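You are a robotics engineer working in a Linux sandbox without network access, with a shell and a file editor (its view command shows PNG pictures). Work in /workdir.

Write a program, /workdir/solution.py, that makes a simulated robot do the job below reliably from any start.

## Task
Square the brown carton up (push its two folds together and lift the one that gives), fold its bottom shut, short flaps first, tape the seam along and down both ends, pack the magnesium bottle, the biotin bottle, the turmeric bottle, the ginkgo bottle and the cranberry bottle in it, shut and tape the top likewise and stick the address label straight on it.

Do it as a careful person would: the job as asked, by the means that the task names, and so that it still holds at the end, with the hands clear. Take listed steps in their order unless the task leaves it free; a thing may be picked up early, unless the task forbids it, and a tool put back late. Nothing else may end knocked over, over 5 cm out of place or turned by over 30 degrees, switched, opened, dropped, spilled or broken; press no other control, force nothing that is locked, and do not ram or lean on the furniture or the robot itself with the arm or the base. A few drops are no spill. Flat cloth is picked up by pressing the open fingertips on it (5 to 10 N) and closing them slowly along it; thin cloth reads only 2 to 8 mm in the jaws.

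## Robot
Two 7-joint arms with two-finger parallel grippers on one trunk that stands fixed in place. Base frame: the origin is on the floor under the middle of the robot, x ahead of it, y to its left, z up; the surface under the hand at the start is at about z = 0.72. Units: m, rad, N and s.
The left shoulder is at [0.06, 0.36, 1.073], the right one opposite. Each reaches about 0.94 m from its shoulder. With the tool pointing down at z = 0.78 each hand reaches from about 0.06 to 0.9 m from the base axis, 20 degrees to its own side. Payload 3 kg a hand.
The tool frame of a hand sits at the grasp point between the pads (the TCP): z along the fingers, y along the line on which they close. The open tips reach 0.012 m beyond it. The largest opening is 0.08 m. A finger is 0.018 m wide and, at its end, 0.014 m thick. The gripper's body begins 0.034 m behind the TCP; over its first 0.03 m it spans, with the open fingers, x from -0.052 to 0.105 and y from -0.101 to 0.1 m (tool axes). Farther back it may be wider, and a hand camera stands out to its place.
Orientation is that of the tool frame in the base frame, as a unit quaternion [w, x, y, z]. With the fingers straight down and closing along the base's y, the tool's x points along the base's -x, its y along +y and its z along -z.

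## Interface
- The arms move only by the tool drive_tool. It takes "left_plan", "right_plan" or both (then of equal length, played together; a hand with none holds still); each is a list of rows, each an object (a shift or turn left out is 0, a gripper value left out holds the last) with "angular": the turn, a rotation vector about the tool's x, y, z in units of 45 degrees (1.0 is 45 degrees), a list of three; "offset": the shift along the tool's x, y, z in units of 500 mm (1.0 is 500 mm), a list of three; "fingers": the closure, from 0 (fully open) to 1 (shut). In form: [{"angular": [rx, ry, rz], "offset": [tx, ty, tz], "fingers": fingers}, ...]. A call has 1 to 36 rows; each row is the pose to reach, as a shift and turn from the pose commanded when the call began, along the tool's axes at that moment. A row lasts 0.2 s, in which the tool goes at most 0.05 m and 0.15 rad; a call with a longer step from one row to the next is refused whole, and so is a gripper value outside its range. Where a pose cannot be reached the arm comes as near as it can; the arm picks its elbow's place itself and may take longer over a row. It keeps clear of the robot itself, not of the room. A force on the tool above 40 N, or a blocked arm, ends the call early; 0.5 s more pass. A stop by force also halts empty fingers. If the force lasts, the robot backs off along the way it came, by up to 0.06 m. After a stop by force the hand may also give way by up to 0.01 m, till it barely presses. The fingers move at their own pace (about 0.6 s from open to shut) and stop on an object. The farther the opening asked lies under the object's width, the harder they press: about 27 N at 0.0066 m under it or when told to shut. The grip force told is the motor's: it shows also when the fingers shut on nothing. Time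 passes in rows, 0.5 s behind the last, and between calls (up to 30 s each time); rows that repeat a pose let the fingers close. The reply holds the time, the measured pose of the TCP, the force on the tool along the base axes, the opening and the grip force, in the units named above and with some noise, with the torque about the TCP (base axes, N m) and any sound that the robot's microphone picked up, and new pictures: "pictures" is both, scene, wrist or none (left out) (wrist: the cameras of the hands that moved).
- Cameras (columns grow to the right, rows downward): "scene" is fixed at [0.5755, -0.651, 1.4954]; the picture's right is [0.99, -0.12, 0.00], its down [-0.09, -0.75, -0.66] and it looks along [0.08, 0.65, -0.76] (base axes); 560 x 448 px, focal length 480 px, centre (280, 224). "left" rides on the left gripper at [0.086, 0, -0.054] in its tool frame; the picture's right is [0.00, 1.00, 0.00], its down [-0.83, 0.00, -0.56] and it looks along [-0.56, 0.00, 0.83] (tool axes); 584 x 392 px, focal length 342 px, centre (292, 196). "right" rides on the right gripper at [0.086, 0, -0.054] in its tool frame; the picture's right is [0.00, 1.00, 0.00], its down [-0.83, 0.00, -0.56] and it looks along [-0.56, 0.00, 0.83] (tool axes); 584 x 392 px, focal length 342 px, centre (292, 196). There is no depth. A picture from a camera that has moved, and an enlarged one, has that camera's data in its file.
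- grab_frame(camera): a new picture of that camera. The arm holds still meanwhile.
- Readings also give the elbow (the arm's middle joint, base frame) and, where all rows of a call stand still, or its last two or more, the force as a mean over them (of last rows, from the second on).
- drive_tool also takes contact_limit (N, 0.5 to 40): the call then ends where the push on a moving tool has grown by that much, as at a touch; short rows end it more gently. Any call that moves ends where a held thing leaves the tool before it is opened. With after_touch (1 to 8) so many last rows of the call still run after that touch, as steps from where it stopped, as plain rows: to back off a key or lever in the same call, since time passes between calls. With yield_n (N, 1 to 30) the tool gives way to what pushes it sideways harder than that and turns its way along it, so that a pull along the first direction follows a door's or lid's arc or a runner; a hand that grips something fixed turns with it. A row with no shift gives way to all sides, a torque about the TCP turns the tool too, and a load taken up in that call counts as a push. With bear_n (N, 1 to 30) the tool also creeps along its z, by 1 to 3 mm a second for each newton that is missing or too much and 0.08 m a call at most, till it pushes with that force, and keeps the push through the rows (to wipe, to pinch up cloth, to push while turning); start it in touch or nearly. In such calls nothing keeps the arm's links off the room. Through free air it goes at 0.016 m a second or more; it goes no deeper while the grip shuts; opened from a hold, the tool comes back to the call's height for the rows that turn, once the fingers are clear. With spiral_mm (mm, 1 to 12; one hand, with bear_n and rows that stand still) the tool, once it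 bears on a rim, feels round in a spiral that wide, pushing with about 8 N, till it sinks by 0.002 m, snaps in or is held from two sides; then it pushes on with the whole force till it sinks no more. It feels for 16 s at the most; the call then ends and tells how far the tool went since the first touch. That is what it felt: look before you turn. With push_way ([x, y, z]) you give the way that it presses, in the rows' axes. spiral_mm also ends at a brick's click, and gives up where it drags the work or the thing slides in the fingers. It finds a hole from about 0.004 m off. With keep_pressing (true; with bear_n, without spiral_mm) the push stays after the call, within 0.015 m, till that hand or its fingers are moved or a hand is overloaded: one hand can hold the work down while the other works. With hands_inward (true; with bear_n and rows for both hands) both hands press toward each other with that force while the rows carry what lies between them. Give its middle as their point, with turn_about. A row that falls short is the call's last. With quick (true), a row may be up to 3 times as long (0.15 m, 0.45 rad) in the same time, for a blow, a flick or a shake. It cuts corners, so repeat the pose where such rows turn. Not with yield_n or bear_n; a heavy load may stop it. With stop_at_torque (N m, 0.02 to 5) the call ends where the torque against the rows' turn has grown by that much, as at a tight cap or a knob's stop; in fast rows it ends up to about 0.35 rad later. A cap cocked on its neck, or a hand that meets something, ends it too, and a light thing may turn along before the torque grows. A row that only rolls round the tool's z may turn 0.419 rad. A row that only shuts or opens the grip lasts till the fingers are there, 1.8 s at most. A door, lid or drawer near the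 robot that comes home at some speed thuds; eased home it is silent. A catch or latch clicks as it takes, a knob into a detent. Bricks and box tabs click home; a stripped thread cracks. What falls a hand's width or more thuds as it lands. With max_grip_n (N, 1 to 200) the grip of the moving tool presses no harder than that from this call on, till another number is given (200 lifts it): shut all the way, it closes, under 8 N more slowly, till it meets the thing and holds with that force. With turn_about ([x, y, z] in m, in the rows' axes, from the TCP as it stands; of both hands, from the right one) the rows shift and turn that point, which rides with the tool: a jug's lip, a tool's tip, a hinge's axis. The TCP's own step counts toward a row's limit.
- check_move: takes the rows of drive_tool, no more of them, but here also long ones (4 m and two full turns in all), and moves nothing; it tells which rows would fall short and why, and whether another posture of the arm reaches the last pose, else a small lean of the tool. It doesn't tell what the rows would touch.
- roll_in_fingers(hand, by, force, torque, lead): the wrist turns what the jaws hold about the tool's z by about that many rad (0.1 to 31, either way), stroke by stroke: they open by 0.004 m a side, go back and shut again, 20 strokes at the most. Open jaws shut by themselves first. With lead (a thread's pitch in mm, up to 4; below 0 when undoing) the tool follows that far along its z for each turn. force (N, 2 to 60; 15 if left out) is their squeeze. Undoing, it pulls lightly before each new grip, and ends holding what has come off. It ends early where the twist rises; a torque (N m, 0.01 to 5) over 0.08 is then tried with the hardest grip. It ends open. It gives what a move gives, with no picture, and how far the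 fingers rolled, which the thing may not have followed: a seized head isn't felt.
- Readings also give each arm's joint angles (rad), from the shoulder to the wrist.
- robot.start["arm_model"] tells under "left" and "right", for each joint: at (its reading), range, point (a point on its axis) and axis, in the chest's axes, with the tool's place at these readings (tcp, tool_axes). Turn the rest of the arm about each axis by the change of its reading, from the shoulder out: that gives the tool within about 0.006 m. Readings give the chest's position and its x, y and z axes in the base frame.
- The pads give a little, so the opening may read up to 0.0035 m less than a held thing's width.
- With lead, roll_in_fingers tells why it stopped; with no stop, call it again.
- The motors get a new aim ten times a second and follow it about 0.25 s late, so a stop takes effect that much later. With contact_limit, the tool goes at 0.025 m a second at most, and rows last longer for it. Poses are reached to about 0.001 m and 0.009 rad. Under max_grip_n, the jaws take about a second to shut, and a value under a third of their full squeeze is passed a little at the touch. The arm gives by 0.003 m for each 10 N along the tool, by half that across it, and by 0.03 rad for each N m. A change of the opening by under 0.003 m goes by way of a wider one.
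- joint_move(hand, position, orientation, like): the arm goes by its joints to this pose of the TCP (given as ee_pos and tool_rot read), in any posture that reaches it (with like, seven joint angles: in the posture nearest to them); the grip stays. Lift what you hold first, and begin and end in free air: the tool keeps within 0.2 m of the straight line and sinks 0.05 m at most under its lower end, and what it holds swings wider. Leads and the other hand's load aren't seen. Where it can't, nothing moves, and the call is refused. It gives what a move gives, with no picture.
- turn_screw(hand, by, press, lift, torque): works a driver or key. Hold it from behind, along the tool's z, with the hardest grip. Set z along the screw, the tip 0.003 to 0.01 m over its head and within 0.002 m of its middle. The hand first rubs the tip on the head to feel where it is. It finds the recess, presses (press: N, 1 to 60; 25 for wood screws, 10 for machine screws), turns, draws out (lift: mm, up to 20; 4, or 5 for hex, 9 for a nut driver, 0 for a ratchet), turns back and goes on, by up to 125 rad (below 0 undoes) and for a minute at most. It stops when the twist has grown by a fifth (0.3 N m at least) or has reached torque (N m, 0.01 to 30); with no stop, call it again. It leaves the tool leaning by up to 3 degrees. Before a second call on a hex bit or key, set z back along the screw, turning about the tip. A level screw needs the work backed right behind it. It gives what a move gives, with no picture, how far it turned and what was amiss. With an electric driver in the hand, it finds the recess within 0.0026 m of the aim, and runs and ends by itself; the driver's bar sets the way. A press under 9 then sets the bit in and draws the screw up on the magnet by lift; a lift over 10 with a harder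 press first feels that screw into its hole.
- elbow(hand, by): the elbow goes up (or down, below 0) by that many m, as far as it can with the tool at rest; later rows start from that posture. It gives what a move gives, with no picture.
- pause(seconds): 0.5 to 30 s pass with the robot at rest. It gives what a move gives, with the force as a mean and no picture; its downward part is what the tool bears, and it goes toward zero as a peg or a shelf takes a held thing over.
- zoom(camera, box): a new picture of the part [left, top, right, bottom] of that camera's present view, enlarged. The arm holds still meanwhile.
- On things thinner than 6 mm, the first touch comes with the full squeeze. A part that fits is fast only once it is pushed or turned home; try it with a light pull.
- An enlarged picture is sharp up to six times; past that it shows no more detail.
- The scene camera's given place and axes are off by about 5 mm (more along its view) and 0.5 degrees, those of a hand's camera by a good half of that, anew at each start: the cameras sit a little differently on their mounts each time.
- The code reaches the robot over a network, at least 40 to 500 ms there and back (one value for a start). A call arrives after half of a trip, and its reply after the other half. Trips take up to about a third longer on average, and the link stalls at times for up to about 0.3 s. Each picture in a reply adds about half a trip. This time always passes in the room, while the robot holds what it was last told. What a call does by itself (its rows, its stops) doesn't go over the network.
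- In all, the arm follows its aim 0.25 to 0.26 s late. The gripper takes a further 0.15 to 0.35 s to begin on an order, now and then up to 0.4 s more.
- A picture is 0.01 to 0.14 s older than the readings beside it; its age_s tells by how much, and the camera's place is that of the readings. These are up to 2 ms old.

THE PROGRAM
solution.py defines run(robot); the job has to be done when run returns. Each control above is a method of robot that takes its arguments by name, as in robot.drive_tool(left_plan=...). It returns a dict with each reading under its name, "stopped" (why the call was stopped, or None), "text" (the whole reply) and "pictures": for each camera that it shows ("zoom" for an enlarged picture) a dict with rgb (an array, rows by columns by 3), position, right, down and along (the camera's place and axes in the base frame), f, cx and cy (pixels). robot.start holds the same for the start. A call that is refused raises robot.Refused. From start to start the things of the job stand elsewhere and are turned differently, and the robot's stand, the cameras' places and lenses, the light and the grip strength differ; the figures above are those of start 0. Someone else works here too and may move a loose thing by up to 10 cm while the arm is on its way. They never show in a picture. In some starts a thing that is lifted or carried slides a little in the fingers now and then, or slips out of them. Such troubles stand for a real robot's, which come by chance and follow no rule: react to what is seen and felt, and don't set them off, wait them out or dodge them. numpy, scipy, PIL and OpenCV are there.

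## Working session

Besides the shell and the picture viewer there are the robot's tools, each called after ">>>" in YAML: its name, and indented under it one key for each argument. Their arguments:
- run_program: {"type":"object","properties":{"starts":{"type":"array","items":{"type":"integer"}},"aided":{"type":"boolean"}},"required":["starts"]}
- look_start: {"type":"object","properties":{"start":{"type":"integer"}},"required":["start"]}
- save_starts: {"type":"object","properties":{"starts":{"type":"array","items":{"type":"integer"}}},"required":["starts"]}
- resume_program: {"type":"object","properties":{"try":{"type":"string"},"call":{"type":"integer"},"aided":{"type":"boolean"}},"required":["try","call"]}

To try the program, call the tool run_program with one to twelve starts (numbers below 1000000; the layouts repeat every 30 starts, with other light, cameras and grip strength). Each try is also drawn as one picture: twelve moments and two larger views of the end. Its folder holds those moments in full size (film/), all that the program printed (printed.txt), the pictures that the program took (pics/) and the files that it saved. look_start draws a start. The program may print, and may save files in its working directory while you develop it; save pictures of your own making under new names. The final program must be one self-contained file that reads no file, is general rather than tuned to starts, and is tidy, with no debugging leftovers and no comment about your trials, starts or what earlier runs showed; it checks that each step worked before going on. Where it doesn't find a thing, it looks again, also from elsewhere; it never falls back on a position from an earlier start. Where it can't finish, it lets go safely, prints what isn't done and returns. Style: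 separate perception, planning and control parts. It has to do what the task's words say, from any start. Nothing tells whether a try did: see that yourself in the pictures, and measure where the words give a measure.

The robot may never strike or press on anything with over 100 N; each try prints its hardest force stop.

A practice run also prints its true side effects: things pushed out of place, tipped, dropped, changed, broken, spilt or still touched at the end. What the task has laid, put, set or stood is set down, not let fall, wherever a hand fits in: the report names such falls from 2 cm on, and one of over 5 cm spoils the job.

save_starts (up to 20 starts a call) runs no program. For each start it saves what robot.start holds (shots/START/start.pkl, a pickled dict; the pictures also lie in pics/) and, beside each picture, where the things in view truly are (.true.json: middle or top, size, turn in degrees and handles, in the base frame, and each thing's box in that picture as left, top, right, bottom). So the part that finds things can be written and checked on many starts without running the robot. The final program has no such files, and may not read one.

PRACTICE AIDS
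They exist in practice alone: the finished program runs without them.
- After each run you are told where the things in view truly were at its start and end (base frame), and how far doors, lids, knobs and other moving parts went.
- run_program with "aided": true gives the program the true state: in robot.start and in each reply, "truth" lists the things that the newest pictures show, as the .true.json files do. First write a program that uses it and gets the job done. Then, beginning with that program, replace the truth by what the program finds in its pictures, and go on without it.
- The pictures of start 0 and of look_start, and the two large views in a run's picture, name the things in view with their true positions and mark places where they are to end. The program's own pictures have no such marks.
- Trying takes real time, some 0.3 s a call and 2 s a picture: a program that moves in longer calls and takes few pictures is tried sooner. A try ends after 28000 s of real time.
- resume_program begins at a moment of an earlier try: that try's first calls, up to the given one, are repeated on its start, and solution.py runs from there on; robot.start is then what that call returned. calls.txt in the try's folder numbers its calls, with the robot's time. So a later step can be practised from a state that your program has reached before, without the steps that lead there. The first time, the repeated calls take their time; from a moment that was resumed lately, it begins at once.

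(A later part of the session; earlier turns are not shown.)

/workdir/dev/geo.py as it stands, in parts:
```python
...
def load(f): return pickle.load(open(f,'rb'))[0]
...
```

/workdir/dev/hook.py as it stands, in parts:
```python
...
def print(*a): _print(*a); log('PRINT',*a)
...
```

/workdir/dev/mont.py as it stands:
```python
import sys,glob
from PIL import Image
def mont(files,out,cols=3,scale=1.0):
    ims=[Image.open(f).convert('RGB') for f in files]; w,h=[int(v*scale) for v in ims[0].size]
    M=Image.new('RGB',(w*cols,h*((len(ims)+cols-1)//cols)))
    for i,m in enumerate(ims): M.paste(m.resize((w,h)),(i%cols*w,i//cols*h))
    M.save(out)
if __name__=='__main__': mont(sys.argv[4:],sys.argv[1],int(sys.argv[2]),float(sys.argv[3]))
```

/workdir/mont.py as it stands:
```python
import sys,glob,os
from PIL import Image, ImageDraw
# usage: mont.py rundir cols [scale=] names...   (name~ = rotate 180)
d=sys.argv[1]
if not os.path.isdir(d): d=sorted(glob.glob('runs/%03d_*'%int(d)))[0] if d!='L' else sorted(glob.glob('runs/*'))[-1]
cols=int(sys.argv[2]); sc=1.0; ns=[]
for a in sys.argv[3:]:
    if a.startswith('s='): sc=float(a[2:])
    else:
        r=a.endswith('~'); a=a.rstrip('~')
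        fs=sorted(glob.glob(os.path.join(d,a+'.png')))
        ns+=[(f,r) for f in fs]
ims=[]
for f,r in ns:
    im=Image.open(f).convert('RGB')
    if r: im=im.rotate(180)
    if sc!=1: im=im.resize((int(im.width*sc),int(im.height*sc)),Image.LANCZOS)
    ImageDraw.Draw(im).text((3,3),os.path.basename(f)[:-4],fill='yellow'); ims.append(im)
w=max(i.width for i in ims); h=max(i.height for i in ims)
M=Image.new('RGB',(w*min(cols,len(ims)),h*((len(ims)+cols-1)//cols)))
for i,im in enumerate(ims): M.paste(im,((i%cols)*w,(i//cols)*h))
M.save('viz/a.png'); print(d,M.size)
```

View /tmp/a.png

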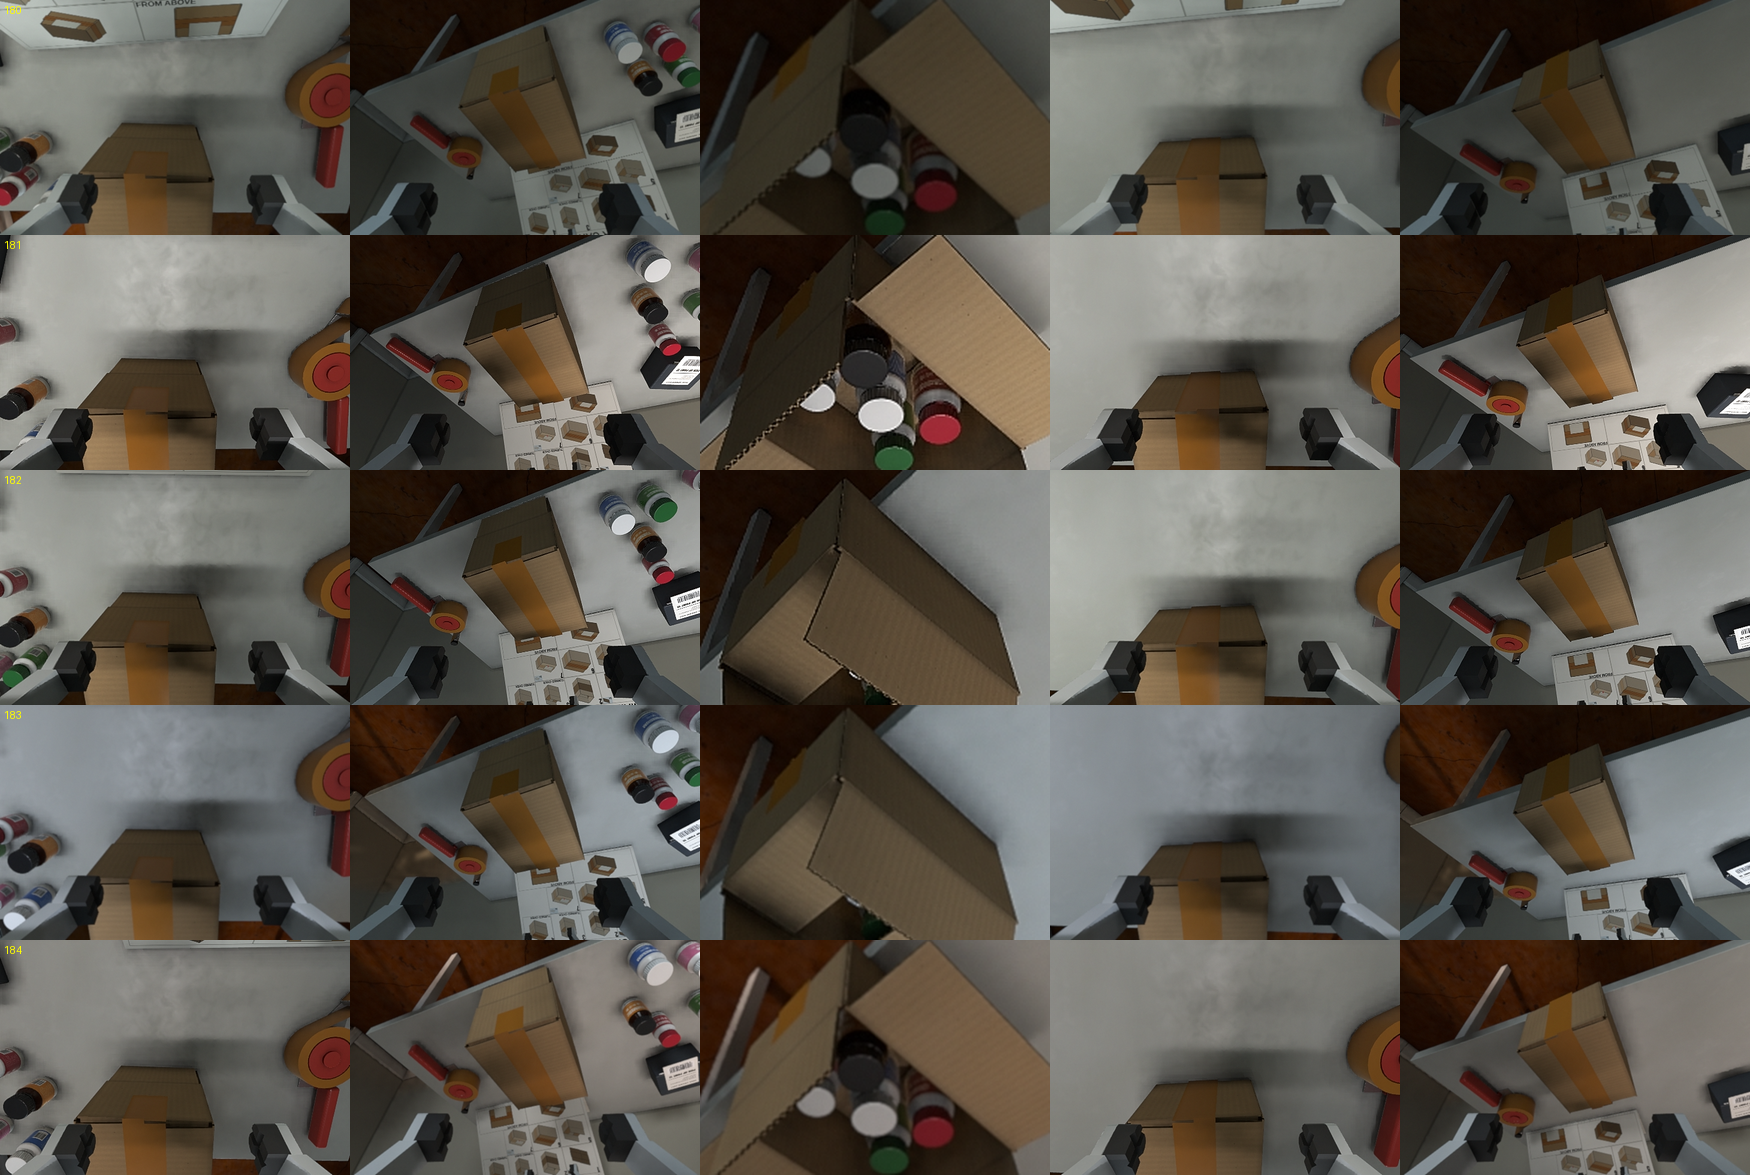

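View /tmp/b.png

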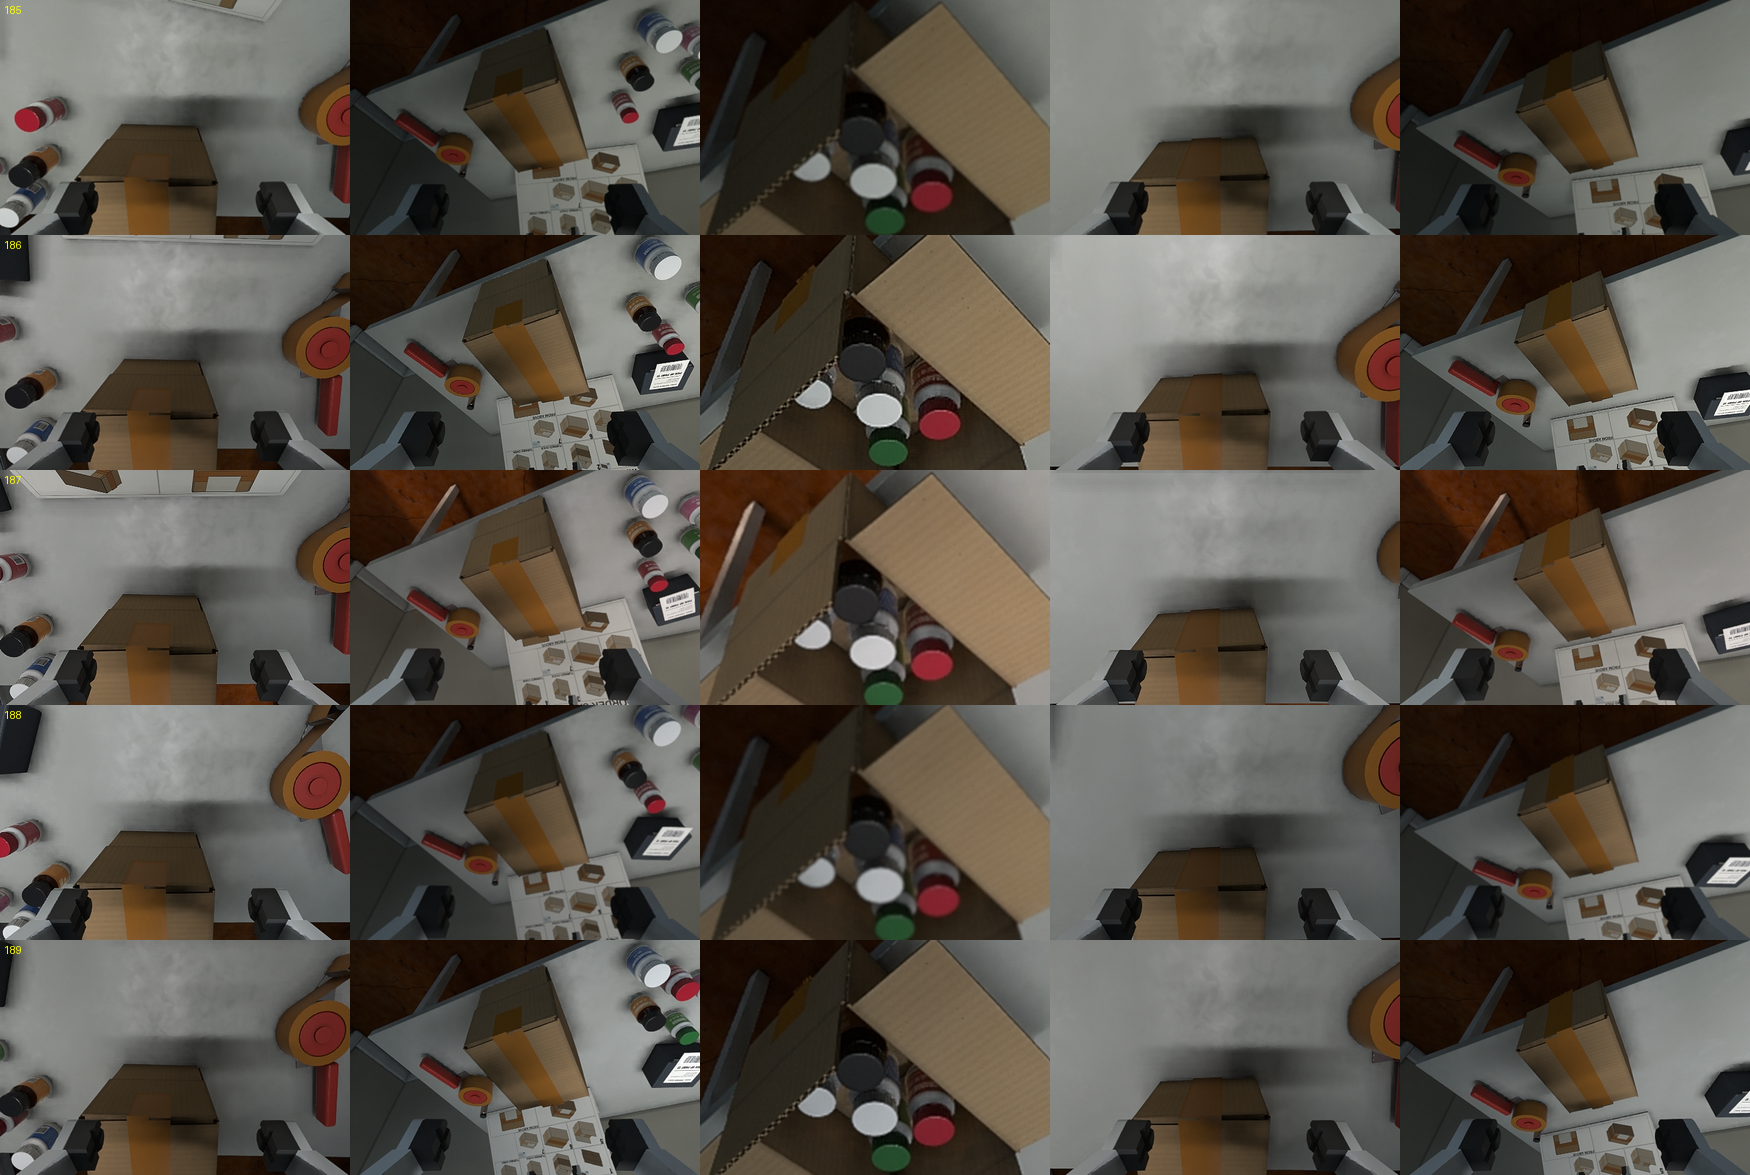

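```bash
cd /workdir; python3 - <<'E'
import glob,json,sys
sys.path.insert(0,'dev')
from mont import mont
fs=[]
for d,hi in (('091_start182',553),('091_start183',556)):
    P=sorted((f[:-5] for f in glob.glob('runs/'+d+'/pics/*.json') if 'scene' not in f and 'true' not in f),key=lambda f:int(f.split('/')[-1].split('_')[0]))
    J=[json.load(open(f+'.json')) for f in P]
    L=[P[i] for i in range(len(P)-1) if 'left' in P[i].split('/')[-1] and abs(J[i]['position'][2]-1.15)<.012 and 'right' in P[i+1].split('/')[-1] and abs(J[i+1]['position'][2]-1.15)<.012 and int(P[i].split('/')[-1].split('_')[0])<hi]
    print([p.split('/')[-1] for p in L]); fs+=[p+'.png' for p in L[-3:]]
mont(fs,'/tmp/a.png',3,.9)
E
```

```text
['015_left', '040_left', '053_left', '080_left', '096_left', '128_left', '352_left', '368_left', '378_left', '447_left', '500_left', '520_left', '541_left']
['014_left', '036_left', '052_left', '086_left', '316_left', '332_left', '343_left', '412_left', '464_left', '475_left', '535_left']
```

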